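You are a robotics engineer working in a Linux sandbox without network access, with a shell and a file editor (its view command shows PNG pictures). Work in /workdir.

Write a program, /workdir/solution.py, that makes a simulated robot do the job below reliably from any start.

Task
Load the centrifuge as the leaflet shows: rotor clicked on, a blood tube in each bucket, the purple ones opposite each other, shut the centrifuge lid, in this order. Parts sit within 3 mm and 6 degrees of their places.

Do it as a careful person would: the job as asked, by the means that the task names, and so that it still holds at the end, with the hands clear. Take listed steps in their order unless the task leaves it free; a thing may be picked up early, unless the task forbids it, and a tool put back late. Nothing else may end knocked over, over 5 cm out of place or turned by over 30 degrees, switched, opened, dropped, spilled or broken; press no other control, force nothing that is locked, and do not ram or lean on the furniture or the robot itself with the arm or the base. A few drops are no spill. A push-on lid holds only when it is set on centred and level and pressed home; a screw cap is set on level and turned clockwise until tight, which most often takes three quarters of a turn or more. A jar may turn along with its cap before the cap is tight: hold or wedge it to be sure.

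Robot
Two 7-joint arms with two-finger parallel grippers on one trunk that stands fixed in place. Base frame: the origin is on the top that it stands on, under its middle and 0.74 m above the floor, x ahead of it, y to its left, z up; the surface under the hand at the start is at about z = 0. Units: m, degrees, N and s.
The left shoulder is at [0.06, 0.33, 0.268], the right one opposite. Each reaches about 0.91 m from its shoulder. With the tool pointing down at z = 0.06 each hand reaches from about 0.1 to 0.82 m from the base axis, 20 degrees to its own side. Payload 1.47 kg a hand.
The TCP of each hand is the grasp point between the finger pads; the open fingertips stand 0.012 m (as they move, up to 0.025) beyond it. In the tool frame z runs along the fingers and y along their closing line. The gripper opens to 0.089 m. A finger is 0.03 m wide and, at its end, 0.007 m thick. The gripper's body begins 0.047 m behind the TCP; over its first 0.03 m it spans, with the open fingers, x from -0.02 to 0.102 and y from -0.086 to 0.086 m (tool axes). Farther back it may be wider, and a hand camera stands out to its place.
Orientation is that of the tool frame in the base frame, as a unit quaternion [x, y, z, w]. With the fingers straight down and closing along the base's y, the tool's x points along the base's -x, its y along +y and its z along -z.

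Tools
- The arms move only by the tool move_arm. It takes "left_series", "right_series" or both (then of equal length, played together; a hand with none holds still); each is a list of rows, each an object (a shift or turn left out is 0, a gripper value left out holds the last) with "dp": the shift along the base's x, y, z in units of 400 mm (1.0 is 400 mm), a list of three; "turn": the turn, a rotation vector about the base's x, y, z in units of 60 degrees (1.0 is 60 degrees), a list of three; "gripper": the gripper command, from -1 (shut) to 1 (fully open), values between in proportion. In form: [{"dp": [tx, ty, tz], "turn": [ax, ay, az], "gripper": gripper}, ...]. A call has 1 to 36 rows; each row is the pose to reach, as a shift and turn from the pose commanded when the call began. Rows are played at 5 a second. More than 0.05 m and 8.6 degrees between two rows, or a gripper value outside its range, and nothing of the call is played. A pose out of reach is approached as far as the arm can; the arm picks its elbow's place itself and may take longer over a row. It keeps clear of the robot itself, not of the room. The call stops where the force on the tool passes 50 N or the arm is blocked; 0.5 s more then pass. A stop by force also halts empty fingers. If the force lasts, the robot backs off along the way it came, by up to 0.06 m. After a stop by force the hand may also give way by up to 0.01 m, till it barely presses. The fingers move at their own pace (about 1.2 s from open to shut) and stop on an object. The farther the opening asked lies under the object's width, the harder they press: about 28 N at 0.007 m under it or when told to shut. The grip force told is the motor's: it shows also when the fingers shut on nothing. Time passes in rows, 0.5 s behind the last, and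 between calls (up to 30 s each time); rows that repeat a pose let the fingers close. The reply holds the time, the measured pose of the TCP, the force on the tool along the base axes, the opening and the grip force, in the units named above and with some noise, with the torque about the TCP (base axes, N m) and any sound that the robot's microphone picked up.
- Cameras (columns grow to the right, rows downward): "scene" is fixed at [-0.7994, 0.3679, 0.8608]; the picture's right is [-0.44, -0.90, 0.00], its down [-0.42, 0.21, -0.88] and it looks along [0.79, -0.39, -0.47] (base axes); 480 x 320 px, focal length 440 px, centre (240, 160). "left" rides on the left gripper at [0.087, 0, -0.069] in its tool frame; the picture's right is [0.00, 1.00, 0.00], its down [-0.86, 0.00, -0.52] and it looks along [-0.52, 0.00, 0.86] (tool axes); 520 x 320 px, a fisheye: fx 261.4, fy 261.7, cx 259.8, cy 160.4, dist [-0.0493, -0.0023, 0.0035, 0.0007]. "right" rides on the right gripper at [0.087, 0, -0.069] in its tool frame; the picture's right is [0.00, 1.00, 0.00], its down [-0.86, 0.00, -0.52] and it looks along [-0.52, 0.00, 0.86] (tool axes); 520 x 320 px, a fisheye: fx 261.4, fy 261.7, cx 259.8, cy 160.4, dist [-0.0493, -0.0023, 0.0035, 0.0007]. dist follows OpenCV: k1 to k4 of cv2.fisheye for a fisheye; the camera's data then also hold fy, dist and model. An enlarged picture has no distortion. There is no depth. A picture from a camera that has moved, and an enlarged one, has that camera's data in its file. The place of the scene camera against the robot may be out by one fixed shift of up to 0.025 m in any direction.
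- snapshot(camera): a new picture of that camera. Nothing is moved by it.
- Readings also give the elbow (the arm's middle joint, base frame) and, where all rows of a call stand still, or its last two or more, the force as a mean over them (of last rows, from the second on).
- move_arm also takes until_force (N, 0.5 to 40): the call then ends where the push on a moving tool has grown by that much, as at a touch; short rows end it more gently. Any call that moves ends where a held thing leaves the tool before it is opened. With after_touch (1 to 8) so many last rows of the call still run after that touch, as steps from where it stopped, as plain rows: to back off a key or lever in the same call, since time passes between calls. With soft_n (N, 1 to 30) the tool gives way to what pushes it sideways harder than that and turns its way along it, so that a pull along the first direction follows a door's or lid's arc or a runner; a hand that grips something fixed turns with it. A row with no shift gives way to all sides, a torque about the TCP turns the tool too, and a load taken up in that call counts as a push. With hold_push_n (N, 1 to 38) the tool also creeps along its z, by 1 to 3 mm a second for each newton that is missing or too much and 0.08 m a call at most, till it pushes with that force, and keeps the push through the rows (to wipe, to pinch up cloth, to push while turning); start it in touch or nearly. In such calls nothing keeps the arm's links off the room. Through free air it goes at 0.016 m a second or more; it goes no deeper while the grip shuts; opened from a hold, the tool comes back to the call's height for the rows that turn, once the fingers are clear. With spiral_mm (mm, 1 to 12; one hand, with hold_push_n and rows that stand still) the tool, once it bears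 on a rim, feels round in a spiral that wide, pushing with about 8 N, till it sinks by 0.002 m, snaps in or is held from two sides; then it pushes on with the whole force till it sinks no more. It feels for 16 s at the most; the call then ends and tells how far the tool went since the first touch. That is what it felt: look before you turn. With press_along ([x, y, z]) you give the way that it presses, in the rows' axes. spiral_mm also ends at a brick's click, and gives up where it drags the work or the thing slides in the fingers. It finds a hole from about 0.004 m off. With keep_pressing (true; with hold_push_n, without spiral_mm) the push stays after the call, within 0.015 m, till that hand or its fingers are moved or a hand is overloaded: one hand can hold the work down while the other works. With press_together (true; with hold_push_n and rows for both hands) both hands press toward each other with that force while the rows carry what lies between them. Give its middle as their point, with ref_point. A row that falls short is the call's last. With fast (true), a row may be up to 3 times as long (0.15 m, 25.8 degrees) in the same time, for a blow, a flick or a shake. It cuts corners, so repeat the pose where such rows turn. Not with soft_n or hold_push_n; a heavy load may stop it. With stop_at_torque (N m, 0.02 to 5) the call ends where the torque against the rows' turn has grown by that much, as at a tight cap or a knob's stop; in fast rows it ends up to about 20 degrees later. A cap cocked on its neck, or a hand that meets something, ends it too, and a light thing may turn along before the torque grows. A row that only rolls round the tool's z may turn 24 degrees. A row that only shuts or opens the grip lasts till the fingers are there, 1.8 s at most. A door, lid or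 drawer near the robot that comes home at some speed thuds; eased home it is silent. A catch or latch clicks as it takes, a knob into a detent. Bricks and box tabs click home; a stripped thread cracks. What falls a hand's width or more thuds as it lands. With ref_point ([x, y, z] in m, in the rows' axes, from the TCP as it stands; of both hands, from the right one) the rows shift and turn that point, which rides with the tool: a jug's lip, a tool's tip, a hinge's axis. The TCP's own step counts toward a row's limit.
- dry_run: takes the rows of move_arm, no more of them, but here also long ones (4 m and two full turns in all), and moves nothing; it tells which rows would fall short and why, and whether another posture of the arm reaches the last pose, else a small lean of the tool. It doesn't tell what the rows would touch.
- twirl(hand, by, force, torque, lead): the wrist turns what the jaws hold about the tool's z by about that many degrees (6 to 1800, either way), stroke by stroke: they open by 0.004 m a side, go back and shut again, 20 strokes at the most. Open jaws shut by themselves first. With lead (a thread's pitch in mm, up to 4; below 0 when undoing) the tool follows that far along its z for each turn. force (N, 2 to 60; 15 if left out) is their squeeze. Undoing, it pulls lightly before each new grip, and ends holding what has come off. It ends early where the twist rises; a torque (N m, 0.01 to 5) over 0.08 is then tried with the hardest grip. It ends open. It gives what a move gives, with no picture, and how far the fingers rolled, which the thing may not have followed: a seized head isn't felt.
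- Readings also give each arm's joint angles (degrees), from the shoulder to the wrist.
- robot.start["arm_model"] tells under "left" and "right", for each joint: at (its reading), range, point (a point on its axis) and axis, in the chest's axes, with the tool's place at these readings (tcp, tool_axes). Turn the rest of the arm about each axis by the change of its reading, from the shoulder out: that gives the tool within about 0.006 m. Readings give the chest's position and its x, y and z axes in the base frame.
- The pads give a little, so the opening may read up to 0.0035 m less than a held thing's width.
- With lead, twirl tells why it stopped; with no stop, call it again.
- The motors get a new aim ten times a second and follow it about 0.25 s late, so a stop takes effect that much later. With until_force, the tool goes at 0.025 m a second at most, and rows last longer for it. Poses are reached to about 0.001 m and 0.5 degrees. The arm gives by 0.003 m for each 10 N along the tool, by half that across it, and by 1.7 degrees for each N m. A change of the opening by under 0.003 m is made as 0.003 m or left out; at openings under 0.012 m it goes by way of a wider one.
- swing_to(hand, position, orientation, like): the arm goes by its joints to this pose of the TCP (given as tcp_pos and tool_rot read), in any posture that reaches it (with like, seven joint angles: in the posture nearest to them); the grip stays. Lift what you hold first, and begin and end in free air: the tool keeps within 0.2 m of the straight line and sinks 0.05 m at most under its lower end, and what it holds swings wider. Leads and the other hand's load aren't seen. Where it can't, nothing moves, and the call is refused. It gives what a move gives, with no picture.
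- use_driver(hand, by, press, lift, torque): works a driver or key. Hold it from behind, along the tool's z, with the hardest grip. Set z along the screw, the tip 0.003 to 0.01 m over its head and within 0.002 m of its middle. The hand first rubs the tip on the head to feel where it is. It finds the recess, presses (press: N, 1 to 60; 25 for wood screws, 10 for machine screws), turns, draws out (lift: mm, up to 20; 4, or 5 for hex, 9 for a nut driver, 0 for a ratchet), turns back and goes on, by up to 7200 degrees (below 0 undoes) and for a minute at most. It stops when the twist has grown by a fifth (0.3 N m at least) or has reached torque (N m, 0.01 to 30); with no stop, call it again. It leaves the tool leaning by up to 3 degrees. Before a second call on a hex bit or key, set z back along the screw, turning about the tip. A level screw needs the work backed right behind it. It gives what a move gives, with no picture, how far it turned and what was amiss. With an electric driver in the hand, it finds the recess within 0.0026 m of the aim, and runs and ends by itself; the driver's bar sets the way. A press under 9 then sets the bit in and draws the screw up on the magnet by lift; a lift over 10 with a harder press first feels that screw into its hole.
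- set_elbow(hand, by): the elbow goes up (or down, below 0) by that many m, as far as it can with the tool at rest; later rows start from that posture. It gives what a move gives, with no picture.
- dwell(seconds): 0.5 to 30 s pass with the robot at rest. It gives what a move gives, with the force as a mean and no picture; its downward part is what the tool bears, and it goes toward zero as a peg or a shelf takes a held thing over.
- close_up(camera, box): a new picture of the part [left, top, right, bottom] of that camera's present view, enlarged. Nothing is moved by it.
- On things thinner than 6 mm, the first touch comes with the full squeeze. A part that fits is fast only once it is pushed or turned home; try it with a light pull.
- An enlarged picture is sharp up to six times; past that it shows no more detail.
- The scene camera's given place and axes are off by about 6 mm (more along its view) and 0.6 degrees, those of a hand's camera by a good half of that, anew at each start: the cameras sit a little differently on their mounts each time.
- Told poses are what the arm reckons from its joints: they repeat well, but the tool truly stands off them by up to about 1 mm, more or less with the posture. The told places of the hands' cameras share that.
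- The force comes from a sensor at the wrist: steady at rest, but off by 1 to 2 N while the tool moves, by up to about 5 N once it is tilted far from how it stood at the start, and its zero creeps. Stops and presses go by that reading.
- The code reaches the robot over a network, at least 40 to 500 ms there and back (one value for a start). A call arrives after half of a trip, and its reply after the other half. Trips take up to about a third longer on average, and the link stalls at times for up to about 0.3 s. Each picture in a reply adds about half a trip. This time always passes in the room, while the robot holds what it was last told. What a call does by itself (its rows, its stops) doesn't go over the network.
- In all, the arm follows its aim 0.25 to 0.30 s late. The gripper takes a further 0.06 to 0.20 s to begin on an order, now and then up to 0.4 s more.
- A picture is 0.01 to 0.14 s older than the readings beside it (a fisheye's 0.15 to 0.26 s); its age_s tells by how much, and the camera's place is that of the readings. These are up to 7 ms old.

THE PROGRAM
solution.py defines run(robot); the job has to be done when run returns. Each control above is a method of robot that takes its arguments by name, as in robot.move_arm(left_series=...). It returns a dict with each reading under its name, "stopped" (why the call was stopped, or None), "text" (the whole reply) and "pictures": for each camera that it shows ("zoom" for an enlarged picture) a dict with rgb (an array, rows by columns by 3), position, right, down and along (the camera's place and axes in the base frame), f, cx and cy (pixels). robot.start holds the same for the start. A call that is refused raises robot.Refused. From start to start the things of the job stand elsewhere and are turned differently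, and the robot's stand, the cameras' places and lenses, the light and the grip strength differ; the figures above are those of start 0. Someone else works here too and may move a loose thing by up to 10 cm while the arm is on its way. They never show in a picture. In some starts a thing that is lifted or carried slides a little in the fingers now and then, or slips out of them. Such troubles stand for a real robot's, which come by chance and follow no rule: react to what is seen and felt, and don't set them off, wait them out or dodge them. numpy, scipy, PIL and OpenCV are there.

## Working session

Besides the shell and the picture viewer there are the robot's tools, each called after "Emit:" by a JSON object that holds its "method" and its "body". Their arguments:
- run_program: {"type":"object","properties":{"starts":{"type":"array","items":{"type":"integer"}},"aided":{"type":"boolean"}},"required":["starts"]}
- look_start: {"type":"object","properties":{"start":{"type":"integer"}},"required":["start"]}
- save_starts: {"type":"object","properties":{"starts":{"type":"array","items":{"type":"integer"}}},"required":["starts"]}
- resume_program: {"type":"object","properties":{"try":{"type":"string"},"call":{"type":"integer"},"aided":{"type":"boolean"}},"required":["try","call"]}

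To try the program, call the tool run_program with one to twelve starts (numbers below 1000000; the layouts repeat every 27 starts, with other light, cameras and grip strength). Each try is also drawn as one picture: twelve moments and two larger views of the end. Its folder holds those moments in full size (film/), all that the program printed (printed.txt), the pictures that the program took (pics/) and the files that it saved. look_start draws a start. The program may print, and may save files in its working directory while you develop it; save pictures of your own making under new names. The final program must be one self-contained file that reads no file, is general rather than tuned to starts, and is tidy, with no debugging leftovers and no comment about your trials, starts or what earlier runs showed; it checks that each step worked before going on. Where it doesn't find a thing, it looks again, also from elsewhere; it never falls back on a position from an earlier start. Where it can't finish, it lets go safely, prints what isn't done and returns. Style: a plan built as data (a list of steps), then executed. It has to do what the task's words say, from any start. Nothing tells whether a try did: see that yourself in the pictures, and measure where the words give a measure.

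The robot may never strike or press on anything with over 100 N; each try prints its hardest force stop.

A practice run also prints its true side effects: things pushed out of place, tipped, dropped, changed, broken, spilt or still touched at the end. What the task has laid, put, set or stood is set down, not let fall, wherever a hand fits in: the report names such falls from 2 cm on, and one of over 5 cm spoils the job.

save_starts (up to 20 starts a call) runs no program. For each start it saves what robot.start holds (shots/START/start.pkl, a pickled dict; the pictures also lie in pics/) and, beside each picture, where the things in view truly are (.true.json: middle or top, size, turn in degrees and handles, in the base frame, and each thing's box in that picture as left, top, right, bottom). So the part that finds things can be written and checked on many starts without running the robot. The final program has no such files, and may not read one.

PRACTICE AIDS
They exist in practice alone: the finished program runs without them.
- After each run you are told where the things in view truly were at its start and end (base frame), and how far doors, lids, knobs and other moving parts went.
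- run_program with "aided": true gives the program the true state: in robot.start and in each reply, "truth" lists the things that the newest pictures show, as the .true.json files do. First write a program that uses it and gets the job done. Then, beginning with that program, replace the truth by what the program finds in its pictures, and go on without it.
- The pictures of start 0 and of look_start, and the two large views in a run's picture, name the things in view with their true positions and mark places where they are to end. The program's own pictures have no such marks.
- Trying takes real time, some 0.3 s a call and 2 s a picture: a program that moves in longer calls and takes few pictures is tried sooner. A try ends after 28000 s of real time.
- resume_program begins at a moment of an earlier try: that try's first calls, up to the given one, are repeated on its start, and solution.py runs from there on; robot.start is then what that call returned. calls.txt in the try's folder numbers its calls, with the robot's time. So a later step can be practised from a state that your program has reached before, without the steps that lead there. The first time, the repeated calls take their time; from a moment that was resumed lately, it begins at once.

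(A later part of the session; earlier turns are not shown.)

```bash
cd /workdir; cat dev/src/3_see.py; cat dev/lib.py dev/t1.py
```

```text
# ---------------------------------------------------------------- pictures
class View:
    """A picture of a hand's camera, with that camera's corrections for mount and colour."""

    def __init__(self, picture, fix=np.zeros(6), white=np.ones(3)):
        self.picture, self.white, self.channels = picture, white, {}
        told_axes = np.column_stack([picture[k] for k in ("right", "down", "along")])
        self.place = picture["position"] + told_axes @ fix[:3]
        self.axes = told_axes @ Rotation.from_rotvec(fix[3:]).as_matrix()
        self.tool_turn = Rotation.from_matrix(told_axes @ CAMERA_AXES.T).as_matrix()
        self.tool_place = picture["position"] - self.tool_turn @ CAMERA_PLACE
        self.focal = np.array([picture["f"], picture.get("fy", picture["f"])])
        self.centre = np.array([picture["cx"], picture["cy"]])
        self.bend = picture["dist"] if picture.get("model") == "fisheye" else None
        self.size = np.array(picture["rgb"].shape[1::-1])

    def stretch(self, angle):
        return 1 + sum(k * angle ** (2 * i + 2) for i, k in enumerate(self.bend))

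    def project(self, points):
        local = (points - self.place) @ self.axes
        if self.bend is None:
            return self.centre + self.focal * local[..., :2] / np.maximum(local[..., 2:], 1e-4)
        off = np.linalg.norm(local[..., :2], axis=-1, keepdims=True) + 1e-12
        angle = np.minimum(np.arctan2(off, local[..., 2:]), 1.6)
        return self.centre + self.focal * local[..., :2] / off * angle * self.stretch(angle)

    def on_level(self, pixels, z):
        """Where the pixels' rays meet the height z; far away for rays that do not sink."""
        flat = (pixels - self.centre) / self.focal
        if self.bend is not None:
            angle = bent = np.linalg.norm(flat, axis=-1, keepdims=True) + 1e-12
            for _ in range(6):
                angle = bent / self.stretch(angle)
            flat = flat / bent * np.tan(np.minimum(angle, 1.5))
        rays = np.concatenate([flat, np.ones_like(flat[..., :1])], -1) @ self.axes.T
        return self.place + rays * (z - self.place[2]) / np.minimum(rays[..., 2:], -1e-3)

    def shows(self, pixels):
        inside = ((pixels > 2) & (pixels < self.size - 2)).all(-1)
        if self.bend is not None:
            inside &= np.linalg.norm((pixels - self.centre) / self.focal, axis=-1) < 0.95
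        return inside

    def pixel_size(self, point):
        """The length that one pixel covers at this point."""
        local = (point - self.place) @ self.axes
        return (local[2] if self.bend is None else np.linalg.norm(local)) / self.focal[0]

    @cached_property
    def colours(self):
        return cv2.GaussianBlur(self.picture["rgb"].astype(np.float32), (0, 0), 0.7) / self.white

    def channel(self, tint):
        """An image that is high where the picture has this tint."""
        if tint not in self.channels:
            r, g, b = np.moveaxis(self.colours, -1, 0)
            total = r + g + b + 30
            make = {"light": lambda: np.log(total), "dark": lambda: -np.log(total),
                    "red": lambda: 2 * np.maximum(r - np.maximum(1.3 * g, b), 0) / total,
                    "purple": lambda: 8 * np.maximum(np.minimum(r, b) - g, 0) / total,
                    "blue": lambda: 3 * np.maximum(b - np.maximum(1.25 * r, g), 0) / total}
            self.channels[tint] = make[tint]().astype(np.float32)
        return self.channels[tint]

    def sample(self, tint, pixels):
        where = [pixels[..., 1] - 0.5, pixels[..., 0] - 0.5]
        return ndimage.map_coordinates(self.channel(tint), where, order=1, mode="nearest")

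    def value(self, tint, points):
        return self.sample(tint, self.project(points))

    def find_edges(self, tint, points, normals, reach, either_way=False):
        """Where the tint falls off most along each normal: pixels, and which ones are real edges."""
        pixels = self.project(points)
        steps = np.arange(-reach - 1, reach + 1.01, 0.5)
        values = self.sample(tint, pixels[:, None] + steps[:, None] * normals[:, None])
        if tint in ("dark", "light"):
            sign = 1 if tint == "light" else -1
            linear = np.exp(sign * values)
            values = sign * linear / linear.mean(1, keepdims=True)
        fall = values[:, :-4] - values[:, 4:]
        fall = np.abs(fall) if either_way else fall
        best, rows = fall.argmax(1), np.arange(len(pixels))
        inner = np.clip(best, 1, fall.shape[1] - 2)
        before, peak, after = (fall[rows, inner + k] for k in (-1, 0, 1))
        between = np.clip(0.5 * (before - after) / np.minimum(before - 2 * peak + after, -1e-6), -1, 1)
        found = pixels + (steps[inner + 2] + 0.5 * between)[:, None] * normals
        return found, (best == inner) & (peak > 0.05) & self.shows(pixels)


def circle_marks(view, centre, radius, axes=np.eye(3), count=48):
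    """Points on a circle, and its outward normals in the picture."""
    out = compass(np.arange(count) * 360.0 / count) @ axes.T
    points = centre + radius * out
    pixels = view.project(points)
    along = np.roll(pixels, -1, 0) - np.roll(pixels, 1, 0)
    normals = unit(along[:, ::-1] * [1, -1])
    outward = ((view.project(points + 1e-4 * out) - pixels) * normals).sum(1)
    return points, normals * np.sign(outward)[:, None]


def outline_marks(view, part):
    """Points on the outline of a part as this view sees it, and the outward normals there."""
    ring = compass(np.arange(0, 360, 7.5)) @ part.axes.T
    pieces = []
    for piece in part.kind.outline:
        points = np.vstack([part.at(depth) + radius * ring for depth, radius in piece])
        pixels = view.project(points)
        order = cv2.convexHull(pixels.astype(np.float32), returnPoints=False)[:, 0]
        points, pixels = points[order], pixels[order]
        sides = np.roll(pixels, -1, 0) - pixels
        normals = unit(sides[:, ::-1] * [1, -1])
        normals *= np.sign(((pixels - pixels.mean(0)) * normals).sum(1))[:, None]
        pieces.append((points, pixels, normals, np.linalg.norm(sides, axis=1)))
    spacing = max(1.5, 0.001 / view.pixel_size(part.top))
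    marks, outward = [], []
    for piece in pieces:
        points, _, normals, lengths = piece
        ends = np.cumsum(lengths)
        run = np.arange(0, ends[-1], spacing)
        side = np.searchsorted(ends, run, "right")
        share = ((ends[side] - run) / lengths[side])[:, None]
        spots = share * points[side] + (1 - share) * np.roll(points, -1, 0)[side]
        free = np.ones(len(spots), bool)
        for _, corners, walls, _ in (other for other in pieces if other is not piece):
            beyond = view.project(spots) @ walls.T - (corners * walls).sum(1)
            free &= beyond.max(1) > spacing
        marks.append(spots[free])
        outward.append(normals[side][free])
    return np.vstack(marks), np.vstack(outward)


def ring_marks(view, rotor):
    """The far half of each ring's outer edge, and the near half of the edge of its hole."""
    marks, outward = [], []
    for centre in ring_centres(rotor):
        for radius, sink, far in ((RING_OUTER, 0.0, True), (RING_INNER, 0.002, False)):
            middle = centre - sink * rotor.axes[:, 2]
            points, normals = circle_marks(view, middle, radius, rotor.axes, 24)
            facing = unit(points - middle) @ unit(middle - view.place)
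            keep = facing > -0.08 if far else facing < 0.08
            marks.append(points[keep])
            outward.append(normals[keep])
    return np.vstack(marks), np.vstack(outward)


def fit_part(view, part, freedoms, reaches=(0.004, 0.002, 0.0012, 0.0008), hidden=None):
    """Move a part until its edges lie on the picture's. Gives the part and the share that fits.

    Each freedom is (shift, turn, spread): a way the part may move, about its top, and how far.
    """
    shifts = np.array([f[0] * f[2] for f in freedoms])
    turns = np.array([f[1] * f[2] for f in freedoms])
    scale = view.pixel_size(part.top)

    def moved(amounts):
        turn = Rotation.from_rotvec(np.radians(amounts @ turns)).as_matrix()
        return replace(part, top=part.top + amounts @ shifts, axes=turn @ part.axes)

    amounts, share = np.zeros(len(freedoms)), 0.0
    for reach in reaches:
        now, batches, wanted = moved(amounts), [], 0
        sources = [(outline_marks, part.kind.tint)] + [(ring_marks, "light")] * (part.kind is ROTOR)
        for marks, tint in sources:
            points, normals = marks(view, now)
            pixels, real = view.find_edges(tint, points, normals, max(2.0, reach / scale), tint == "light")
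            seen = ~hidden(points) if hidden else np.ones(len(points), bool)
            wanted += seen.sum()
            batches.append([a[real & seen] for a in ((points - now.top) @ now.axes, normals, pixels)])
        local, normals, pixels = (np.vstack(b) for b in zip(*batches))
        if len(local) < 12:
            return part, 0.0
        noise = max(0.0002, 0.3 * scale, reach / 6)

        def misses(trial):
            there = moved(trial)
            off = ((view.project(there.top + local @ there.axes.T) - pixels) * normals).sum(1)
            return np.r_[off * scale / noise, trial]

        result = least_squares(misses, amounts, loss="cauchy", max_nfev=15)
        amounts = result.x
        share = (np.abs(result.fun[:len(local)]) * noise < max(0.0005, scale)).sum() / wanted
    return moved(amounts), float(share)


def turn_rotor(view, rotor):
    """The rotor turned about its axis to where its rings show best."""
    def sharpness(trial):
        points, normals = ring_marks(view, trial)
        pixels, step = view.project(points), normals * max(1.5, 0.001 / view.pixel_size(rotor.top))
        jump = np.abs(view.sample("light", pixels + step) - view.sample("light", pixels - step))
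        return np.minimum(jump, 0.3)[view.shows(pixels)].sum()

    return max((replace(rotor, axes=rotor.axes @ about(UP, a)) for a in np.arange(-30, 30, 1.5)),
               key=sharpness)


def standing_scores(view, kind, tops):
    """How much a part of this kind standing with its top at each place stands out."""
    radius, depth = kind.width / 2, kind.outline[-1][-1][0]
    away = unit((tops - view.place) * [1, 1, 0])
    across = np.cross(UP, away)
    inner = [tops - share * depth * UP for share in (0.0, 0.25, 0.5, 0.8)]
    inner += [tops + 0.6 * radius * d for d in (away, across, -across)]
    clear = radius + np.maximum(0.004, 2.5 * np.linalg.norm(tops - view.place, axis=1) / view.focal[0])[:, None]
    outer = [tops + clear * (np.cos(a) * away + np.sin(a) * across) for a in np.radians([-90, -45, 0, 45, 90])]
    low = tops - 0.7 * depth * UP
    outer += [low + (clear + 0.002) * across, low - (clear + 0.002) * across]
    if kind in (BUCKET, ROTOR):
        outer.append(tops - depth * UP - (clear + 0.004) * away)
    pixels = view.project(np.stack(inner + outer, 1))
    values = view.sample(kind.tint, pixels)
    inside, outside = np.sort(values[:, :len(inner)], 1), np.sort(values[:, len(inner):], 1)
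    contrast = 0.5 * (inside[:, 0] + inside.mean(1) - outside[:, -2] - outside.mean(1))
    contrast = np.where(inside[:, 1] - outside[:, -2] > 0.4 * contrast, contrast, 0)
    return np.where(view.shows(pixels).all(1), contrast, 0)


def spot_standing(view, kind):
    """The parts of this kind that seem to stand on the bench or in the rack, best first."""
    image = view.channel(kind.tint)
    floor = np.median(image) + 0.25 if kind is BUCKET else 0.2
    pixels = np.argwhere(image > floor)[:, ::-1] + 0.5
    tops = view.on_level(pixels[view.shows(pixels)], kind.rest_z)
    tops = tops[np.linalg.norm(tops - view.place, axis=1) < 0.8]
    tops = tops[np.unique(np.round(tops[:, :2] / 0.0015), axis=0, return_index=True)[1]]
    scores = standing_scores(view, kind, tops)
    found = []
    while len(found) < 20 and len(scores) and scores.max() > 0.3:
        best = scores.argmax()
        found.append(Part(kind, tops[best], np.eye(3), float(scores[best])))
        scores[np.linalg.norm(tops - tops[best], axis=1) < 1.1 * kind.width] = 0
    return found


def spot_bowl(view):
    """The likeliest place of the bowl in a picture (white around a dark hollow), and its score."""
    cell, pad = 0.004, 32
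    xs, ys = (view.place[i] + np.arange(-0.8, 0.8, cell) for i in (0, 1))
    grid = np.stack([*np.meshgrid(xs, ys, indexing="ij"), np.full((len(xs), len(ys)), RIM_Z)], -1)
    pixels = view.project(grid)
    light = np.where(view.shows(pixels), view.sample("light", pixels), np.nan)

    def shifted(offset):
        i, j = np.round(offset[:2] / cell).astype(int) + pad
        return light[i:i + len(xs) - 2 * pad, j:j + len(ys) - 2 * pad]

    rim = np.mean([np.nan_to_num(np.clip(shifted(0.114 * d) - shifted(0.097 * d), -0.4, 0.4))
                   for d in compass(np.arange(0, 360, 10.0))], 0)
    middles = grid[pad:-pad, pad:-pad]
    white = np.mean([np.nan_to_num(shifted(0.115 * d)) for d in compass(np.arange(0, 360, 45.0))], 0)
    cone = np.clip(white - view.value("light", middles - 0.055 * UP), 0, 1)
    scores = rim / 0.4 * (0.5 + 0.5 * cone)
    best = np.unravel_index(scores.argmax(), scores.shape)
    return level(middles[best], 0.0), float(scores[best])


def housing_marks():
    """Points on the straight edges of the housing's top and their outward directions."""
    run = np.linspace(-0.08, 0.08, 17)
    marks = [((s * HOUSING_SIDE, t - 0.01, RIM_Z), (s, 0, 0)) for s in (-1, 1) for t in run]
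    marks += [((t, HOUSING_FRONT, RIM_Z), (0, -1, 0)) for t in run]
    return np.array([m[0] for m in marks]), np.array([m[1] for m in marks], float)


def spot_heading(views, spindle):
    """The turn of the centrifuge: white at its front and corners, dark at the hinge, a blue tab."""
    points, outward = housing_marks()
    hinge = np.array([(x, HINGE[1], HINGE[2]) for x in (-0.03, 0, 0.03)])
    tab = HINGE + about(X, -LID_OPEN) @ [0, -TAB_REACH, 0]

    def score(degrees):
        turn, total = about(UP, degrees), 0.0
        for view in views:
            inside, outside = (spindle + (points + d * outward) @ turn.T for d in (-0.007, 0.007))
            drop = np.clip(view.value("light", inside) - view.value("light", outside), -0.3, 0.3)
            total += (drop * view.shows(view.project(inside))).mean()
            at_hinge, at_front = (view.value("light", spindle + (hinge * [1, s, 1]) @ turn.T) for s in (1, -1))
            total += 0.3 * np.clip(at_front - at_hinge, -0.6, 0.6).mean()
            total += 0.2 * min(0.5, view.value("blue", (spindle + turn @ tab)[None])[0])
        return total

    return max(np.arange(-180.0, 180.0, 2.0), key=score)


def fit_centrifuge(pictures, spindle, degrees):
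    """Fit a camera's mount and the centrifuge's place to pictures of the empty bowl.

    Gives the mount's correction, the spindle, the centrifuge's turn and the share that fits.
    """
    sides, outward = housing_marks()
    spreads = np.r_[np.full(3, 0.004), np.full(3, np.radians(0.5)), 0.05, 0.05, 20.0]
    origin = np.r_[np.zeros(6), spindle[:2], degrees]
    painted = [View(p) for p in pictures]
    amounts, share = np.zeros(9), 0.0

    def state(trial):
        values = origin + trial * spreads
        return [View(p, values[:6]) for p in pictures], level(values[6:8], 0.0), about(UP, values[8])

    for reach in (0.014, 0.008, 0.004, 0.002, 0.0012, 0.0012):
        views, centre, turn = state(amounts)
        batches, wanted = [], 0
        for view, source in zip(views, painted):
            view.channels = source.channels
            groups = [circle_marks(view, centre + RIM_Z * UP, RIM_RADIUS, count=96)]
            for (z, radius), sign in zip(CONE, (1, -1)):
                points, normals = circle_marks(view, centre + z * UP, radius, count=64)
                keep = sign * unit((points - centre) * [1, 1, 0]) @ unit((centre - view.place) * [1, 1, 0]) > 0.45
                groups.append((points[keep], normals[keep]))
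            points = centre + sides @ turn.T
            normals = unit(view.project(points + 1e-3 * outward @ turn.T) - view.project(points))
            keep = ((points - view.place) * (outward @ turn.T)).sum(1) > 0.01
            groups.append((points[keep], -normals[keep]))
            points, normals = (np.vstack(g) for g in zip(*groups))
            scale = view.pixel_size(centre + RIM_Z * UP)
            pixels, real = view.find_edges("dark", points, normals, max(2.0, reach / scale))
            wanted += view.shows(view.project(points)).sum()
            batches.append((((points - centre) @ turn)[real], normals[real], pixels[real], scale))
        noise = max(0.00025, reach / 6)

        def misses(trial):
            views, centre, turn = state(trial)
            offs = [((view.project(centre + local @ turn.T) - pixels) * normals).sum(1) * scale / noise
                    for view, (local, normals, pixels, scale) in zip(views, batches)]
            return np.concatenate(offs + [2 * trial])

        result = least_squares(misses, amounts, loss="cauchy", max_nfev=15)
        amounts = result.x
        share = (np.abs(result.fun[:-9]) * noise < 0.0007).sum() / max(wanted, 1)
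    values = origin + amounts * spreads
    return values[:6], level(values[6:8], 0.0), float(values[8]), float(share)


import glob
exec(compile(''.join(open(f).read() for f in sorted(glob.glob('/workdir/dev/src/*.py'))),'/workdir/dev/all.py','exec'))
open('/workdir/dev/all.py','w').write(''.join(open(f).read() for f in sorted(glob.glob('/workdir/dev/src/*.py'))))
import sys,time; sys.path.insert(0,'/workdir/dev')
from lib import *
import vis
for s in range(27):
    d=vis.start(s);c,r,b=vis.cframe(s);c=c+0.012*b;T=vis.truth(s);out=[]
    t0=time.time()
    V=[View(d['pictures'][h]) for h in('left','right')]
    B=[spot_bowl(v) for v in V]
    p,sc=max(B,key=lambda x:x[1]);hd=spot_heading(V,p)
    out.append(f"{[(round(apart(p,c),3),round(x,2)) for p,x in B]} hd {wrap(hd-heading(r)):.0f}")
    t1=time.time()
    for k,n in ((ROTOR,'rotor'),(BUCKET,'bucket'),(RED,'blood tube'),(PURPLE,'blood tube')):
        tr=[t['centre'] for t in T if t['name']==n];good=[];bad=[]
        for v in V:
            for f in spot_standing(v,k):
                e=min(apart(f.top,t) for t in tr);(good if e<0.016 else bad).append(round(f.score,1))
        out.append(f"{k.name[:3]} {len(good)} {min(good,default=0)} F{bad}")
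    print(s,' | '.join(out),round(t1-t0,1),round(time.time()-t1,1))
```

```bash
cd /workdir; cat dev/vis.py dev/xlib.py dev/mont.py; cat shots/0/pics/*scene*.true.json | head -c 3500; ls shots/0 shots/0/pics
```

```text
import numpy as np, cv2, pickle, json
from PIL import Image
def proj(p,P):
    d=np.asarray(P,float)-p['position']
    x,y,z=d@p['right'],d@p['down'],d@p['along']
    if p.get('model')=='fisheye':
        r=np.hypot(x,y)+1e-12; th=np.arctan2(r,z); k=p['dist']; td=th*(1+k[0]*th**2+k[1]*th**4+k[2]*th**6+k[3]*th**8)
        return np.stack([p['cx']+p['f']*td*x/r,p['cy']+p['fy']*td*y/r],-1)
    z=np.maximum(z,1e-6)
    return np.stack([p['cx']+p['f']*x/z,p['cy']+p['f']*y/z],-1)
def ray(p,uv):
    uv=np.asarray(uv,float)
    x=(uv[...,0]-p['cx'])/p['f']; y=(uv[...,1]-p['cy'])/p.get('fy',p['f'])
    if p.get('model')=='fisheye':
        td=np.hypot(x,y)+1e-12; th=td.copy(); k=p['dist']
        for _ in range(8): th=td/(1+k[0]*th**2+k[1]*th**4+k[2]*th**6+k[3]*th**8)
        x,y,z=x/td*np.sin(th),y/td*np.sin(th),np.cos(th)
    else: z=np.ones_like(x)
    d=x[...,None]*p['right']+y[...,None]*p['down']+z[...,None]*p['along']
    return d/np.linalg.norm(d,axis=-1,keepdims=True)
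def onz(p,uv,z):
    d=ray(p,uv); return p['position']+d*((z-p['position'][2])/d[...,2])[...,None]
def tri(obs):
    A=np.zeros((3,3));b=np.zeros(3)
    for p,uv in obs:
        d=ray(p,uv);M=np.eye(3)-np.outer(d,d);A+=M;b+=M@p['position']
    P=np.linalg.solve(A,b); return P,[np.round(proj(p,P)-uv,1).tolist() for p,uv in obs]
def plane(p,o,ex,ey,xr,yr,res,grid=None):
    xs=np.arange(xr[0],xr[1],res); ys=np.arange(yr[1],yr[0],-res)
    X,Y=np.meshgrid(xs,ys); P=np.asarray(o)+X[...,None]*np.asarray(ex)+Y[...,None]*np.asarray(ey)
    uv=proj(p,P).astype(np.float32)-0.5
    im=cv2.remap(p['rgb'],uv[...,0],uv[...,1],cv2.INTER_CUBIC)
    if grid:
        o=im.copy()
        for g in np.arange(np.ceil(xr[0]/grid),xr[1]/grid)*grid:
            u=int(round((g-xr[0])/res)); cv2.line(o,(u,0),(u,im.shape[0]),(0,255,0),1); cv2.putText(im,f'{g*1000:.0f}',(u+2,12),0,0.4,(255,255,0))
        for g in np.arange(np.ceil(yr[0]/grid),yr[1]/grid)*grid:
            v=int(round((yr[1]-g)/res)); cv2.line(o,(0,v),(im.shape[1],v),(0,255,0),1); cv2.putText(im,f'{g*1000:.0f}',(2,v-2),0,0.4,(255,255,0))
        im=cv2.addWeighted(im,0.75,o,0.25,0)
    return im
def start(s): return pickle.load(open(f'/workdir/shots/{s}/start.pkl','rb'))
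def truth(s):
    th={}
    for c in ['scene','left','right']:
        for t in json.load(open(f'/workdir/shots/{s}/pics/000_{c}.true.json'))['things']: th[(t['name'],tuple(t['centre']))]=t
    return list(th.values())
def cframe(s):
    lid=[t for t in truth(s) if 'lid' in t['name']][0]
    a=np.array(lid['axis']);a=a/np.linalg.norm(a);b=np.array([a[1],-a[0],0]);c=np.array(lid['pivot'])-0.13*b;c[2]=0
    return c,-a,b
from scipy import ndimage as ndi
from scipy.optimize import least_squares
from scipy.spatial.transform import Rotation as Rot
def cam(p,x):
    B=np.array([p['right'],p['down'],p['along']]).T
    B2=B@Rot.from_rotvec(x[3:6]).as_matrix()
    return dict(p,position=p['position']+B@x[:3],right=B2[:,0],down=B2[:,1],along=B2[:,2])
def circ(c,r,a): return np.asarray(c)+r*np.stack([np.cos(a),np.sin(a),0*a],-1)
def edges(p,c,r,a,w,pol):
    g=ndi.gaussian_filter(np.sqrt(p['rgb'].astype(float).mean(2)),0.8)
    uv=proj(p,circ(c,r,a)); t=proj(p,circ(c,r,a+0.01))-uv; n=np.c_[t[:,1],-t[:,0]]; n/=np.linalg.norm(n,axis=1)[:,None]
    n*=np.sign(((proj(p,circ(c,r*1.01,a))-uv)*n).sum(1))[:,None]
    s=np.arange(-w,w+.01,0.25); Q=uv[:,None]+s[None,:,None]*n[:,None]
    v=ndi.map_coordinates(g,[Q[...,1]-.5,Q[...,0]-.5],order=3,mode='nearest'); d=np.gradient(v,axis=1)*4
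    d=np.abs(d) if pol==0 else d*pol
    k=d.argmax(1); i=np.arange(len(a)); ok=(k>0)&(k<len(s)-1)&(d[i,k]>0.08)&(uv.min(1)>3)&(uv.max(1)<517)
    return a[ok],Q[i,k][ok],n[ok]
def facing(p,c,half,n=40,far=False):
    d=p['position']-c; a0=np.arctan2(d[1],d[0])+(np.pi if far else 0); return a0+np.radians(np.linspace(-half,half,n))
def draw(p,circles,scale=1):
    im=cv2.resize(p['rgb'],None,fx=scale,fy=scale,interpolation=cv2.INTER_CUBIC)
    im=(255*(im/255.)**0.6).astype(np.uint8)
    for c,r in circles:
        for u in proj(p,circ(c,r,np.linspace(0,2*np.pi,40,endpoint=False)))*scale:
            if np.abs(u).max()<5000: cv2.circle(im,(int((u[0]-.5)*16),int((u[1]-.5)*16)),16,(255,0,0),-1,cv2.LINE_AA,4)
    return im
import numpy as np, pickle, json
from scipy.spatial.transform import Rotation as Rot
def unit(v):
    v=np.asarray(v,float); return v/np.linalg.norm(v)
def down(yaw,tilt=0):
    """tool pointing down; tool x (camera side) points along yaw; tilt>0 leans the camera toward straight down"""
    x=np.array([np.cos(np.radians(yaw)),np.sin(np.radians(yaw)),0]); z=np.array([0,0,-1.]); y=np.cross(z,x)
    return np.column_stack([x,y,z])@Rot.from_euler('y',tilt,degrees=True).as_matrix()
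CAM=np.array([0.087,0,-0.069])
class X:
    def __init__(s,robot):
        s.r=robot; s.last=robot.start; s.log=[]
    def pose(s,h): return np.array(s.last[h+'_tcp_pos']),Rot.from_quat(s.last[h+'_tool_rot']).as_matrix()
    def note(s,r,h,tag=''):
        if h+'_tcp_pos' in r: s.last=r
        print(tag,h,'t',r.get('t'),r.get(h+'_tcp_pos'),'F',r.get(h+'_ft_force'),'T',r.get(h+'_torque'),'gap',r.get(h+'_finger_gap'),r.get(h+'_grasp_force'),'q',r.get(h+'_joint angles'),'STOP',r['stopped'])
        known=('t:','left_','right_','chest','left joints','right joints')
        for l in r['text'].split('\n'):
            if not l.startswith(known): print('    >>',l)
    def go(s,h,p,R=None,g=None,step=0.04,tag='',**kw):
        p0,R0=s.pose(h); R=R0 if R is None else R
        dp=np.asarray(p)-p0; rv=Rot.from_matrix(R@R0.T).as_rotvec(degrees=True)
        n=int(max(1,np.ceil(np.linalg.norm(dp)/step),np.ceil(np.linalg.norm(rv)/8)))
        assert n<=36
        rows=[dict(dp=list(dp*(i+1)/n/0.4),turn=list(rv*(i+1)/n/60)) for i in range(n)]
        if g is not None:
            for r in rows: r['gripper']=g
        r=s.r.move_arm(**{h+'_series':rows},**kw); s.note(r,h,tag); return r
    def grip(s,h,g):
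        r=s.r.move_arm(**{h+'_series':[dict(gripper=g)]}); s.note(r,h,'grip'); return r
    def keep(s,r,h,tag):
        for k,p in r['pictures'].items():
            s.log.append(dict(tag=tag,cam=h,pic=p,state={k:v for k,v in s.last.items() if k not in('pictures','arm_model','truth')},truth=r.get('truth')))
        pickle.dump(s.log,open('log.pkl','wb'))
        return p
    def snap(s,h,tag=''):
        return s.keep(s.r.snapshot(camera=h),h,tag)
    def zoom(s,h,P,half,tag=''):
        c=START0['pictures'][h]; p,R=s.pose(h)
        v=R.T@(np.asarray(P)-p)-CAM
        v=np.array([v[1],v@[-0.856,0,-0.517],v@[-0.517,0,0.856]])
        th=np.arctan2(np.hypot(v[0],v[1]),v[2]); k=c['dist']; td=th*(1+k[0]*th**2+k[1]*th**4+k[2]*th**6+k[3]*th**8)
        u=np.array([c['cx'],c['cy']])+c['f']*td*v[:2]/max(1e-9,np.hypot(v[0],v[1]))
        w=c['f']*half/np.linalg.norm(v)
        box=[max(0,u[0]-w),max(0,u[1]-w),min(520,u[0]+w),min(320,u[1]+w)]
        r=s.r.close_up(camera=h,box=[int(round(b)) for b in box]); print('zoom',tag,np.round(box),r['text'])
        return s.keep(r,h,tag)
    def aim(s,h,P,yaw,tilt,dist,**kw):
        R=down(yaw,tilt); al=R@np.array([-0.517,0,0.856])
        return s.go(h,np.asarray(P)-al*dist-R@CAM,R,**kw)
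def rots(a,q):
    K=np.array([[0,-a[2],a[1]],[a[2],0,-a[0]],[-a[1],a[0],0]])
    return np.eye(3)+np.sin(q)[:,None,None]*K+(1-np.cos(q))[:,None,None]*(K@K)
class Kin:
    def __init__(s,start,h):
        m=start['arm_model'][h]
        P=np.array(m['point'])+start['chest position'];A=np.array(m['axis']);A/=np.linalg.norm(A,axis=1)[:,None];q=np.radians(m['at']);tcp=np.array(m['tcp'])+start['chest position'];T=np.array(m['tool_axes']).T
        for i in range(7):
            R=Rot.from_rotvec(-q[i]*A[i]).as_matrix()
            P[i+1:]=(P[i+1:]-P[i])@R.T+P[i];A[i+1:]=A[i+1:]@R.T;tcp=R@(tcp-P[i])+P[i];T=R@T
        s.P,s.A,s.tcp,s.T=P,A,tcp,Rot.from_matrix(T).as_matrix(); s.lim=np.radians(m['range'])
    def fk(s,q):
        q=np.atleast_2d(q);n=len(q);R=np.tile(np.eye(3),(n,1,1));t=np.zeros((n,3));pts=[];ax=[]
        for i in range(7):
            p=R@s.P[i]+t;pts.append(p);ax.append(R@s.A[i]);R=R@rots(s.A[i],q[:,i]);t=p-R@s.P[i]
        p=R@s.tcp+t;pts=np.stack(pts,1);ax=np.stack(ax,1)
        J=np.concatenate([np.cross(ax,p[:,None]-pts),ax],2).transpose(0,2,1)
        return p,R@s.T,J,pts
    def ik(s,p,R,q3=0):
        az=np.arctan2(p[1]-s.P[0][1],p[0]-s.P[0][0]);best=None
        for q7 in (-2,0,2):
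            q=np.array([az*s.A[0][2],-0.3,0,1.9,0,1.5,q7])
            for it in range(100):
                pp,RR,J,_=s.fk(q);e=np.r_[p-pp[0],Rot.from_matrix(R@RR[0].T).as_rotvec(),q3-q[2]]
                JJ=np.vstack([J[0],np.eye(7)[2]]);d=np.linalg.solve(JJ.T@JJ+1e-4*np.eye(7),JJ.T@e);q=q+d/max(1,np.abs(d).max()/0.3)
                q[6]=(q[6]+np.pi)%(2*np.pi)-np.pi
            if np.abs(e).max()<1e-4 and (q>s.lim[:,0]).all() and (q<s.lim[:,1]).all(): return q
def swing(x,h,p,R,tag='swing'):
    k=Kin(START0,h);q=k.ik(np.asarray(p,float),R)
    if q is None: print('no ik',p);return
    try: r=x.r.swing_to(hand=h,position=list(map(float,p)),orientation=list(Rot.from_matrix(R).as_quat()),like=list(np.degrees(q)))
    except x.r.Refused as e: print('REFUSED',np.degrees(q).round(1),e);return
    print('want',np.degrees(q).round(1));x.note(r,h,tag);return r
def saim(x,h,P,yaw,tilt,dist):
    R=down(yaw,tilt); al=R@np.array([-0.517,0,0.856])
    return swing(x,h,np.asarray(P)-al*dist-R@CAM,R)
import sys
from PIL import Image, ImageDraw
def mont(files,out,cols=3,w=520,h=None):
    ims=[Image.open(f).convert('RGB') for f in files]
    ims=[im.resize((w,int(im.height*w/im.width)),Image.LANCZOS) if im.width!=w else im for im in ims]
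    h=h or max(i.height for i in ims); rows=(len(ims)+cols-1)//cols
    M=Image.new('RGB',(w*cols,h*rows))
    for i,(im,f) in enumerate(zip(ims,files)):
        ImageDraw.Draw(im).text((3,3),f.split('/')[-1],fill=(255,255,0)); M.paste(im,((i%cols)*w,(i//cols)*h))
    M.save(out)
if __name__=='__main__':
    mont(sys.argv[4:],sys.argv[1],int(sys.argv[2]),int(sys.argv[3]))
{"time_s": 0.0, "things": [{"name": "bucket", "centre": [0.063, 0.078, 0.032], "size": [0.027, 0.026, 0.064], "yaw": 139.0, "tilt": 0, "foot_top_z": [0.0, 0.064], "box": [195, 253, 206, 276]}, {"name": "bucket", "centre": [0.136, 0.089, 0.032], "size": [0.027, 0.026, 0.064], "yaw": -120.0, "tilt": 0, "foot_top_z": [0.0, 0.064], "box": [183, 239, 193, 261]}, {"name": "bucket", "centre": [0.209, -0.292, 0.032], "size": [0.027, 0.026, 0.064], "yaw": -17.0, "tilt": 0, "foot_top_z": [0.0, 0.064], "box": [285, 194, 294, 214]}, {"name": "bucket", "centre": [0.002, -0.148, 0.032], "size": [0.027, 0.026, 0.064], "yaw": -55.0, "tilt": 0, "foot_top_z": [0.0, 0.064], "box": [279, 243, 289, 265]}, {"name": "bucket", "centre": [0.353, 0.135, 0.032], "size": [0.027, 0.026, 0.064], "yaw": -111.0, "tilt": 0, "foot_top_z": [0.0, 0.064], "box": [146, 204, 155, 224]}, {"name": "bucket", "centre": [0.359, 0.05, 0.032], "size": [0.027, 0.026, 0.064], "yaw": -50.0, "tilt": 0, "foot_top_z": [0.0, 0.064], "box": [171, 197, 180, 216]}, {"name": "blood tube", "centre": [0.265, 0.015, 0.048], "size": [0.016, 0.016, 0.083], "yaw": -101.0, "tilt": 0, "foot_top_z": [0.006, 0.089], "box": [193, 203, 198, 217]}, {"name": "blood tube", "centre": [0.196, 0.011, 0.048], "size": [0.016, 0.016, 0.083], "yaw": -76.0, "tilt": 0, "foot_top_z": [0.006, 0.089], "box": [202, 215, 208, 229]}, {"name": "blood tube", "centre": [0.272, -0.054, 0.048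], "size": [0.016, 0.016, 0.083], "yaw": -51.0, "tilt": 0, "foot_top_z": [0.006, 0.089], "box": [213, 197, 218, 211]}, {"name": "blood tube", "centre": [0.303, -0.018, 0.048], "size": [0.016, 0.016, 0.083], "yaw": -26.0, "tilt": 0, "foot_top_z": [0.006, 0.089], "box": [198, 195, 204, 208]}, {"name": "blood tube", "centre": [0.234, -0.022, 0.048], "size": [0.016, 0.016, 0.083], "yaw": -1.0, "tilt": 0, "foot_top_z": [0.006, 0.089], "box": [208, 205, 213, 220]}, {"name": "blood tube", "centre": [0.228, 0.047, 0.048], "size": [0.016, 0.016, 0.083], "yaw": 24.0, "tilt": 0, "foot_top_z": [0.006, 0.089], "box": [187, 212, 193, 227]}, {"name": "rotor", "centre": [0.48, -0.423, 0.028], "size": [0.127, 0.114, 0.056], "yaw": -73.0, "tilt": 0, "foot_top_z": [0.0, 0.056], "box": [279, 154, 298, 174]}, {"name": "centrifuge lid", "centre": [0.493, -0.073, 0.246], "handles": [[0.5, -0.066, 0.367]], "moves": "turns", "axis": [-0.71, 0.71, 0.0], "pivot": [0.469, -0.097, 0.128], "now": 100.0, "shut_open": [0.0, 100.0], "box": [178, 86, 213, 163]}]}shots/0:
pics
start.pkl

shots/0/pics:
000_left.json
000_left.png
000_left.true.json
000_right.json
000_right.png
000_right.true.json
000_scene.json
000_scene.png
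000_scene.true.json
```

View /workdir/start0/pics/000_scene.png

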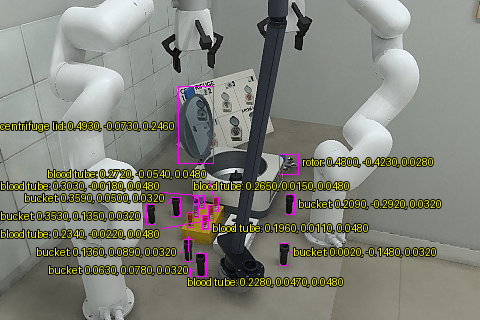

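```bash
cd /workdir; cat dev/e3.py; ls runs/006_start0 runs/006_start0/film runs/006_start0/pics; cat runs/006_start0/calls.txt | head -60; python3 -c "
import pickle
L=pickle.load(open('runs/006_start0/log.pkl','rb'))
for i,l in enumerate(L): print(i,l['tag'],l['cam'],l['pic']['rgb'].shape,l['pic'].get('f'),l['state']['right_tcp_pos'],l['state']['right_finger_gap'])
L=pickle.load(open('runs/005_start0/log.pkl','rb'))
for i,l in enumerate(L): print(i,l['tag'],l['cam'],l['pic']['rgb'].shape,l['pic'].get('f'),l['state']['right_tcp_pos'],l['state']['right_finger_gap'])
"
```

```text
def G(w): return 2*w/0.089-1
def run(robot):
    x=X(robot); h='right'
    C=np.array([0.3855,-0.181]); ro=np.array([0.480,-0.4235])
    swing(x,'left',[0.25,0.25,0.45],down(-90))
    swing(x,h,[0.35,-0.3,0.35],down(-90))
    swing(x,h,[*ro,0.15],down(-90)); x.grip(h,G(0.055)); x.snap(h,'fingers')
    x.go(h,[*ro,0.058],down(-90));x.go(h,[*ro,0.058],down(-90)); x.grip(h,-1); x.snap(h,'hold')
    x.go(h,[*ro,0.3],down(-90)); x.note(robot.dwell(seconds=0.5),h,'dwell'); x.snap(h,'hold')
    swing(x,h,[0.3,-0.15,0.3],down(-122))
    saim(x,'left',[0.3,-0.15,0.33],100,-59,0.3); x.zoom('left',[0.3,-0.15,0.36],0.14,'hand'); x.zoom('left',[0.3,-0.15,0.29],0.06,'hand')
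    saim(x,'left',[0.47,-0.09,0.28],135,-50,0.33); x.zoom('left',[0.49,-0.075,0.26],0.15,'lid'); x.zoom('left',[0.5,-0.066,0.367],0.05,'lid')
    swing(x,'left',[0.25,0.25,0.45],down(-90))
    swing(x,h,[*C,0.21],down(-122)); x.snap(h,'above');x.zoom(h,[*C,0.13],0.075,'above')
    x.go(h,[*C,0.165],down(-122));x.go(h,[*C,0.165],down(-122))
    x.go(h,[*C,0.13],down(-122),step=0.002,until_force=4,tag='touch')
    for i in range(8):
        p,R=x.pose(h)
        r=x.go(h,p-[0,0,0.0015],down(-122),tag='push')
        if abs(r[h+'_ft_force'][2])>32: break
    p,R=x.pose(h); x.go(h,[*C,0.140],tag='back'); x.go(h,[*C,0.1425],tag='pull')
    x.go(h,[*C,0.139],down(-122))
    x.go(h,[*C,0.139],down(-127),tag='twist');x.go(h,[*C,0.139],down(-122),tag='twist')
    x.grip(h,G(0.05)); x.go(h,[*C,0.23],down(-122)); x.zoom(h,[*C,0.10],0.075,'seated')
    swing(x,h,[0.2,-0.2,0.3],down(-90))
    b=[0.002,-0.148]
    swing(x,h,[*b,0.2],down(0)); x.go(h,[*b,0.12],down(0));x.zoom(h,[*b,0.04],0.05,'bucket'); x.go(h,[*b,0.072],down(0)); x.grip(h,-1)
    x.go(h,[*b,0.25],down(0));x.snap(h,'hold');x.zoom(h,[*b,0.215],0.04,'held')
    t=C+0.048*np.array([1,-1])/2**.5
    swing(x,h,[*t,0.25],down(-122));x.go(h,[*t,0.215],down(-122));x.zoom(h,[*t,0.125],0.06,'over')
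    x.go(h,[*t,0.18],down(-122));x.go(h,[*t,0.18],down(-122))
    x.go(h,[*t,0.12],down(-122),step=0.004,until_force=4,tag='touch')
    x.grip(h,G(0.035));x.go(h,[*t,0.22],down(-122));x.zoom(h,[*C,0.11],0.075,'in')
    swing(x,h,[0.25,-0.15,0.28],down(-122))
    b=[0.272,-0.054]
    swing(x,h,[*b,0.18],down(-131));x.grip(h,G(0.035));x.zoom(h,[*b,0.08],0.04,'tube'); x.go(h,[*b,0.096],down(-131)); x.grip(h,-1)
    x.go(h,[*b,0.27],down(-131));x.snap(h,'hold');x.zoom(h,[*b,0.225],0.05,'held')
    swing(x,h,[*t,0.27],down(-122));x.go(h,[*t,0.24],down(-122));x.zoom(h,[*t,0.15],0.06,'over')
    x.go(h,[*t,0.215],down(-122));x.go(h,[*t,0.215],down(-122))
    x.go(h,[*t,0.135],down(-122),step=0.004,until_force=3,tag='touch')
    x.grip(h,G(0.028));x.go(h,[*t,0.24],down(-122));x.zoom(h,[*C,0.11],0.075,'in')
    r=robot.snapshot(camera='right');print([t for t in r['truth']])
runs/006_start0:
calls.txt
film
film.png
log.pkl
pics
printed.txt
solution.py

runs/006_start0/film:
00_0s.png
01_13s.png
02_18s.png
03_33s.png
04_47s.png
05_52s.png
06_63s.png
07_68s.png
08_81s.png
09_92s.png
10_97s.png
11_109s.png

runs/006_start0/pics:
000_left.json
000_left.png
000_right.json
000_right.png
000_scene.json
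000_scene.png
006_right.json
006_right.png
011_right.json
011_right.png
015_right.json
015_right.png
019_zoom.json
019_zoom.png
020_zoom.json
020_zoom.png
021_zoom.json
021_zoom.png
022_zoom.json
022_zoom.png
026_right.json
026_right.png
027_zoom.json
027_zoom.png
050_zoom.json
050_zoom.png
055_zoom.json
055_zoom.png
060_right.json
060_right.png
061_zoom.json
061_zoom.png
065_zoom.json
065_zoom.png
072_zoom.json
072_zoom.png
076_zoom.json
076_zoom.png
081_right.json
081_right.png
082_zoom.json
082_zoom.png
086_zoom.json
086_zoom.png
093_zoom.json
093_zoom.png
094_right.json
094_right.png
1 2.1 s swing_to
2 7.6 s swing_to
3 9.5 s swing_to
4 11.1 s move_arm
5 11.4 s snapshot
6 12.9 s move_arm
7 14.0 s move_arm
8 15.8 s move_arm
9 16.0 s snapshot
10 18.4 s move_arm
11 19.6 s dwell
12 19.9 s snapshot
13 22.6 s swing_to
14 27.1 s swing_to
15 27.3 s close_up
16 27.7 s close_up
17 28.2 s close_up
18 28.5 s close_up
19 33.2 s swing_to
20 34.6 s swing_to
21 34.8 s snapshot
22 35.2 s close_up
23 36.6 s move_arm
24 37.6 s move_arm
25 41.6 s move_arm
26 42.6 s move_arm
27 43.7 s move_arm
28 44.7 s move_arm
29 45.7 s move_arm
30 46.7 s move_arm
31 47.7 s move_arm
32 48.8 s move_arm
33 49.8 s move_arm
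34 50.8 s move_arm
35 51.8 s move_arm
36 52.8 s move_arm
37 53.8 s move_arm
38 54.9 s move_arm
39 56.9 s move_arm
40 58.3 s move_arm
41 58.6 s close_up
42 60.5 s swing_to
43 62.8 s swing_to
44 64.2 s move_arm
45 64.5 s close_up
46 66.2 s move_arm
47 67.8 s move_arm
48 69.6 s move_arm
49 69.9 s snapshot
50 70.3 s close_up
51 73.8 s swing_to
52 74.8 s move_arm
53 75.0 s close_up
54 76.2 s move_arm
55 77.2 s move_arm
56 81.2 s move_arm
57 83.0 s move_arm
58 84.5 s move_arm
59 84.7 s close_up
60 86.4 s swing_to
0 fingers right (320, 520, 3) 261.4 [0.4803, -0.4232, 0.1497] 0.0549
1 hold right (320, 520, 3) 261.4 [0.4797, -0.4235, 0.0574] 0.0277
2 hold right (320, 520, 3) 261.4 [0.4799, -0.4231, 0.3004] 0.0277
3 hand left (520, 520, 3) 438.1 [0.3001, -0.1496, 0.3002] 0.0277
4 hand left (520, 520, 3) 1228.9 [0.3001, -0.1496, 0.3002] 0.0277
5 lid left (520, 520, 3) 203.7 [0.3001, -0.1496, 0.3002] 0.0277
6 lid left (520, 520, 3) 828.6 [0.3001, -0.1496, 0.3002] 0.0277
7 above right (320, 520, 3) 261.4 [0.3858, -0.1811, 0.2096] 0.0277
8 above right (520, 520, 3) 502.2 [0.3858, -0.1811, 0.2096] 0.0277
9 seated right (520, 520, 3) 663.5 [0.387, -0.1827, 0.2339] 0.0501
10 bucket right (520, 520, 3) 834.9 [0.0017, -0.1489, 0.1202] 0.0501
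11 hold right (320, 520, 3) 261.4 [0.0025, -0.148, 0.2493] 0.0269
12 held right (520, 520, 3) 780.2 [0.0025, -0.148, 0.2493] 0.0269
13 over right (520, 520, 3) 712.3 [0.4187, -0.2144, 0.2156] 0.0269
14 in right (520, 520, 3) 588.2 [0.4191, -0.2152, 0.2202] 0.0347
15 tube right (520, 520, 3) 1939.9 [0.2497, -0.15, 0.2799] 0.0347
16 hold right (320, 520, 3) 261.4 [0.2721, -0.0538, 0.2702] 0.0157
17 held right (520, 520, 3) 645.8 [0.2721, -0.0538, 0.2702] 0.0157
18 over right (520, 520, 3) 708.7 [0.4203, -0.2156, 0.2398] 0.0157
19 in right (520, 520, 3) 653.4 [0.4186, -0.2148, 0.2402] 0.0283
0 spindle right (520, 520, 3) 1253.9 [0.3651, -0.2006, 0.1819] 0.0888
1 spindle right (520, 520, 3) 1255.5 [0.377, -0.205, 0.1818] 0.0888
2 spindle right (520, 520, 3) 1253.9 [0.3888, -0.2014, 0.1821] 0.0888
3 spindle right (520, 520, 3) 1253.9 [0.3936, -0.1891, 0.1817] 0.0888
4 spindle right (520, 520, 3) 1393.4 [0.3885, -0.1778, 0.2013] 0.0888
5 spindle right (520, 520, 3) 1379.8 [0.3303, -0.2356, 0.182] 0.0888
6 spindle right (520, 520, 3) 1939.9 [0.3769, -0.1547, 0.3268] 0.0888
7 bowl right (520, 520, 3) 432.4 [0.3769, -0.1547, 0.3268] 0.0888
8 spindle right (520, 520, 3) 1218.4 [0.3492, -0.2501, 0.1598] 0.0888
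9 spindle right (520, 520, 3) 1059.2 [0.4005, -0.2299, 0.1601] 0.0888
10 spindle right (520, 520, 3) 1070.7 [0.3395, -0.1698, 0.16] 0.0888
11 spindle right (520, 520, 3) 881.8 [0.3776, -0.189, 0.1299] 0.0888
12 spindle right (520, 520, 3) 880.2 [0.3772, -0.189, 0.1298] 0.0888
13 spindle right (520, 520, 3) 880.2 [0.377, -0.1887, 0.1295] 0.0888
14 near right (320, 520, 3) 261.4 [0.377, -0.1887, 0.1295] 0.0888
15 lid right (520, 520, 3) 563.4 [0.3116, -0.2546, 0.3615] 0.0888
16 handle right (520, 520, 3) 1747.9 [0.3116, -0.2546, 0.3615] 0.0888
17 bucket right (520, 520, 3) 956.8 [0.2088, -0.2924, 0.1496] 0.0888
18 bucket right (520, 520, 3) 956.8 [0.2088, -0.2924, 0.1496] 0.0888
19 bucket right (520, 520, 3) 1098.1 [0.255, -0.3704, 0.1223] 0.0888
20 bucket right (520, 520, 3) 1105.4 [0.1909, -0.2604, 0.157] 0.0888
21 rotor right (520, 520, 3) 763.9 [0.4408, -0.5313, 0.1112] 0.0888
22 rotor right (520, 520, 3) 764.5 [0.4919, -0.3892, 0.1663] 0.0888
23 pole right (320, 520, 3) 261.4 [0.1013, -0.0858, 0.3111] 0.0888
24 pole right (320, 520, 3) 261.4 [0.131, -0.023, 0.3111] 0.0888
```

```bash
cd /workdir; P=runs/006_start0/pics; python3 dev/mont.py v/m1.png 4 400 $P/026_right.png $P/027_zoom.png $P/050_zoom.png $P/055_zoom.png $P/060_right.png $P/061_zoom.png $P/065_zoom.png $P/072_zoom.png $P/081_right.png $P/082_zoom.png $P/086_zoom.png $P/093_zoom.png; tail -30 runs/006_start0/printed.txt | cut -c1-400
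```

```text
 right t 74.8 [0.4187, -0.2144, 0.2156] F [-0.4, 0.5, 0.2] T [-0.08, -0.05, -0.01] gap 0.0269 27.6 q [18.3, -17.1, -0.3, 136.6, -0.3, 60.3, 140.0] STOP None
zoom over [173.  62. 345. 235.] 2.72 times; it has an f, cx and cy of its own
 right t 76.2 [0.42, -0.2158, 0.1793] F [-0.1, 0.5, -0.1] T [-0.08, -0.01, 0.0] gap 0.0269 28.0 q [17.9, -14.1, -0.3, 140.2, 0.1, 54.0, 139.8] STOP None
 right t 77.2 [0.4194, -0.2141, 0.1806] F [0.0, 0.0, 0.0] T [0.0, 0.01, -0.01] gap 0.0269 27.6 q [18.0, -14.3, -0.2, 140.1, 0.1, 54.2, 139.6] STOP None
touch right t 81.2 [0.4196, -0.2146, 0.1273] F [-0.8, -0.1, 0.7] T [0.0, -0.04, 0.0] gap 0.0269 28.0 q [17.6, -8.7, 0.2, 144.5, 0.2, 44.2, 139.4] STOP stopped in row 16 (right hand): the force on the tool changed by as much as was asked; the commanded pose now lies on the row's line, as far along as the tool got
    >> stopped in row 16 (right hand): the force on the tool changed by as much as was asked; the commanded pose now lies on the row's line, as far along as the tool got
grip right t 83.0 [0.4196, -0.2146, 0.1272] F [-0.1, 0.0, 0.1] T [0.0, -0.02, -0.01] gap 0.0347 0.1 q [17.5, -8.7, 0.2, 144.6, 0.2, 44.2, 139.9] STOP None
 right t 84.5 [0.4191, -0.2152, 0.2202] F [-0.4, 0.2, 0.2] T [-0.01, -0.04, -0.03] gap 0.0347 0.1 q [16.9, -17.4, 0.9, 136.1, 0.0, 61.1, 139.5] STOP None
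zoom in [225.  56. 412. 243.] 2.25 times; it has an f, cx and cy of its own
want [ 43.5 -43.9   0.  144.8  -0.   79.1 165.5]
swing right t 86.4 [0.2492, -0.1498, 0.2801] F [-0.2, 0.4, -0.1] T [-0.05, -0.03, 0.0] gap 0.0347 0.0 q [39.6, -44.3, 3.2, 145.0, 1.8, 79.0, 163.3] STOP None
no ik [0.272, -0.054, 0.18]
grip right t 87.5 [0.2497, -0.15, 0.2799] F [-0.2, 0.3, -0.1] T [-0.04, -0.03, -0.01] gap 0.0347 0.1 q [39.6, -44.0, 3.0, 144.8, 1.9, 79.1, 163.2] STOP None
zoom tube [254. 141. 318. 205.] 7.42 times; it has an f, cx and cy of its own
 right t 89.9 [0.2724, -0.0542, 0.0962] F [0.1, 0.2, 0.1] T [-0.04, -0.01, -0.01] gap 0.0347 0.0 q [20.3, -11.6, 33.0, 151.8, 10.5, 38.7, 175.5] STOP None
grip right t 91.5 [0.2722, -0.0545, 0.0958] F [-0.3, 0.3, 0.1] T [-0.05, -0.05, -0.01] gap 0.0157 28.1 q [20.4, -11.8, 32.9, 152.1, 10.7, 38.3, 175.4] STOP None
 right t 93.3 [0.2721, -0.0538, 0.2702] F [0.0, 0.6, -0.1] T [-0.09, 0.0, -0.01] gap 0.0157 27.6 q [20.7, -28.5, 26.4, 133.9, 13.1, 72.5, 171.3] STOP None
zoom held [168.  97. 351. 279.] 2.47 times; it has an f, cx and cy of its own
want [ 17.8 -19.2  -0.  129.4  -0.   69.8 139.8]
swing right t 96.6 [0.419, -0.214, 0.2703] F [-0.1, 0.2, 0.1] T [-0.03, -0.01, -0.01] gap 0.0157 28.3 q [17.4, -19.3, 0.4, 129.4, 0.2, 69.9, 139.6] STOP None
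 right t 98.4 [0.4203, -0.2156, 0.2398] F [-0.1, 0.6, 0.3] T [-0.1, -0.02, -0.01] gap 0.0157 27.6 q [17.1, -18.1, 0.5, 133.3, 0.2, 64.7, 139.3] STOP None
zoom over [175.  63. 348. 236.] 2.71 times; it has an f, cx and cy of its own
 right t 99.8 [0.419, -0.2149, 0.2151] F [-0.4, 0.3, 0.3] T [-0.04, -0.05, -0.01] gap 0.0157 27.7 q [16.9, -17.0, 0.8, 136.6, 0.3, 60.4, 139.9] STOP None
 right t 100.8 [0.4196, -0.2159, 0.2148] F [-0.2, -0.2, 0.5] T [0.03, -0.03, -0.01] gap 0.0157 27.9 q [16.9, -16.8, 0.7, 136.5, 0.3, 60.4, 139.3] STOP None
touch right t 105.0 [0.42, -0.2143, 0.1558] F [-0.4, 0.1, 1.0] T [-0.03, -0.01, -0.01] gap 0.0157 27.7 q [16.4, -11.9, 1.3, 142.3, 0.4, 49.6, 139.4] STOP stopped in row 17 (right hand): the force on the tool changed by as much as was asked; the commanded pose now lies on the row's line, as far along as the tool got
    >> stopped in row 17 (right hand): the force on the tool changed by as much as was asked; the commanded pose now lies on the row's line, as far along as the tool got
grip right t 106.4 [0.42, -0.2143, 0.1558] F [-0.2, 0.3, 0.5] T [-0.05, -0.03, -0.01] gap 0.0283 0.0 q [16.5, -11.9, 1.3, 142.3, 0.4, 49.6, 139.4] STOP None
 right t 107.8 [0.4186, -0.2148, 0.2402] F [0.0, 0.2, 0.1] T [-0.03, -0.01, -0.01] gap 0.0283 0.1 q [15.8, -18.4, 1.8, 133.6, 0.7, 64.7, 139.2] STOP None
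zoom in [227.  52. 400. 225.] 2.50 times; it has an f, cx and cy of its own
[{'name': 'bucket', 'centre': [0.063, 0.078, 0.032], 'size': [0.027, 0.026, 0.064], 'yaw': 139.0, 'tilt': 0, 'foot_top_z': [0.0, 0.064]}, {'name': 'bucket', 'centre': [0.136, 0.089, 0.032], 'size': [0.027, 0.026, 0.064], 'yaw': -120.0, 'tilt': 0, 'foot_top_z': [0.0, 0.064]}, {'name': 'bucket', 'centre': [0.209, -0.292, 0.032], 'size': [0.027, 0.026, 0.064], 'yaw': -17.0, 'tilt': 0, 'foot_top_z': [
```

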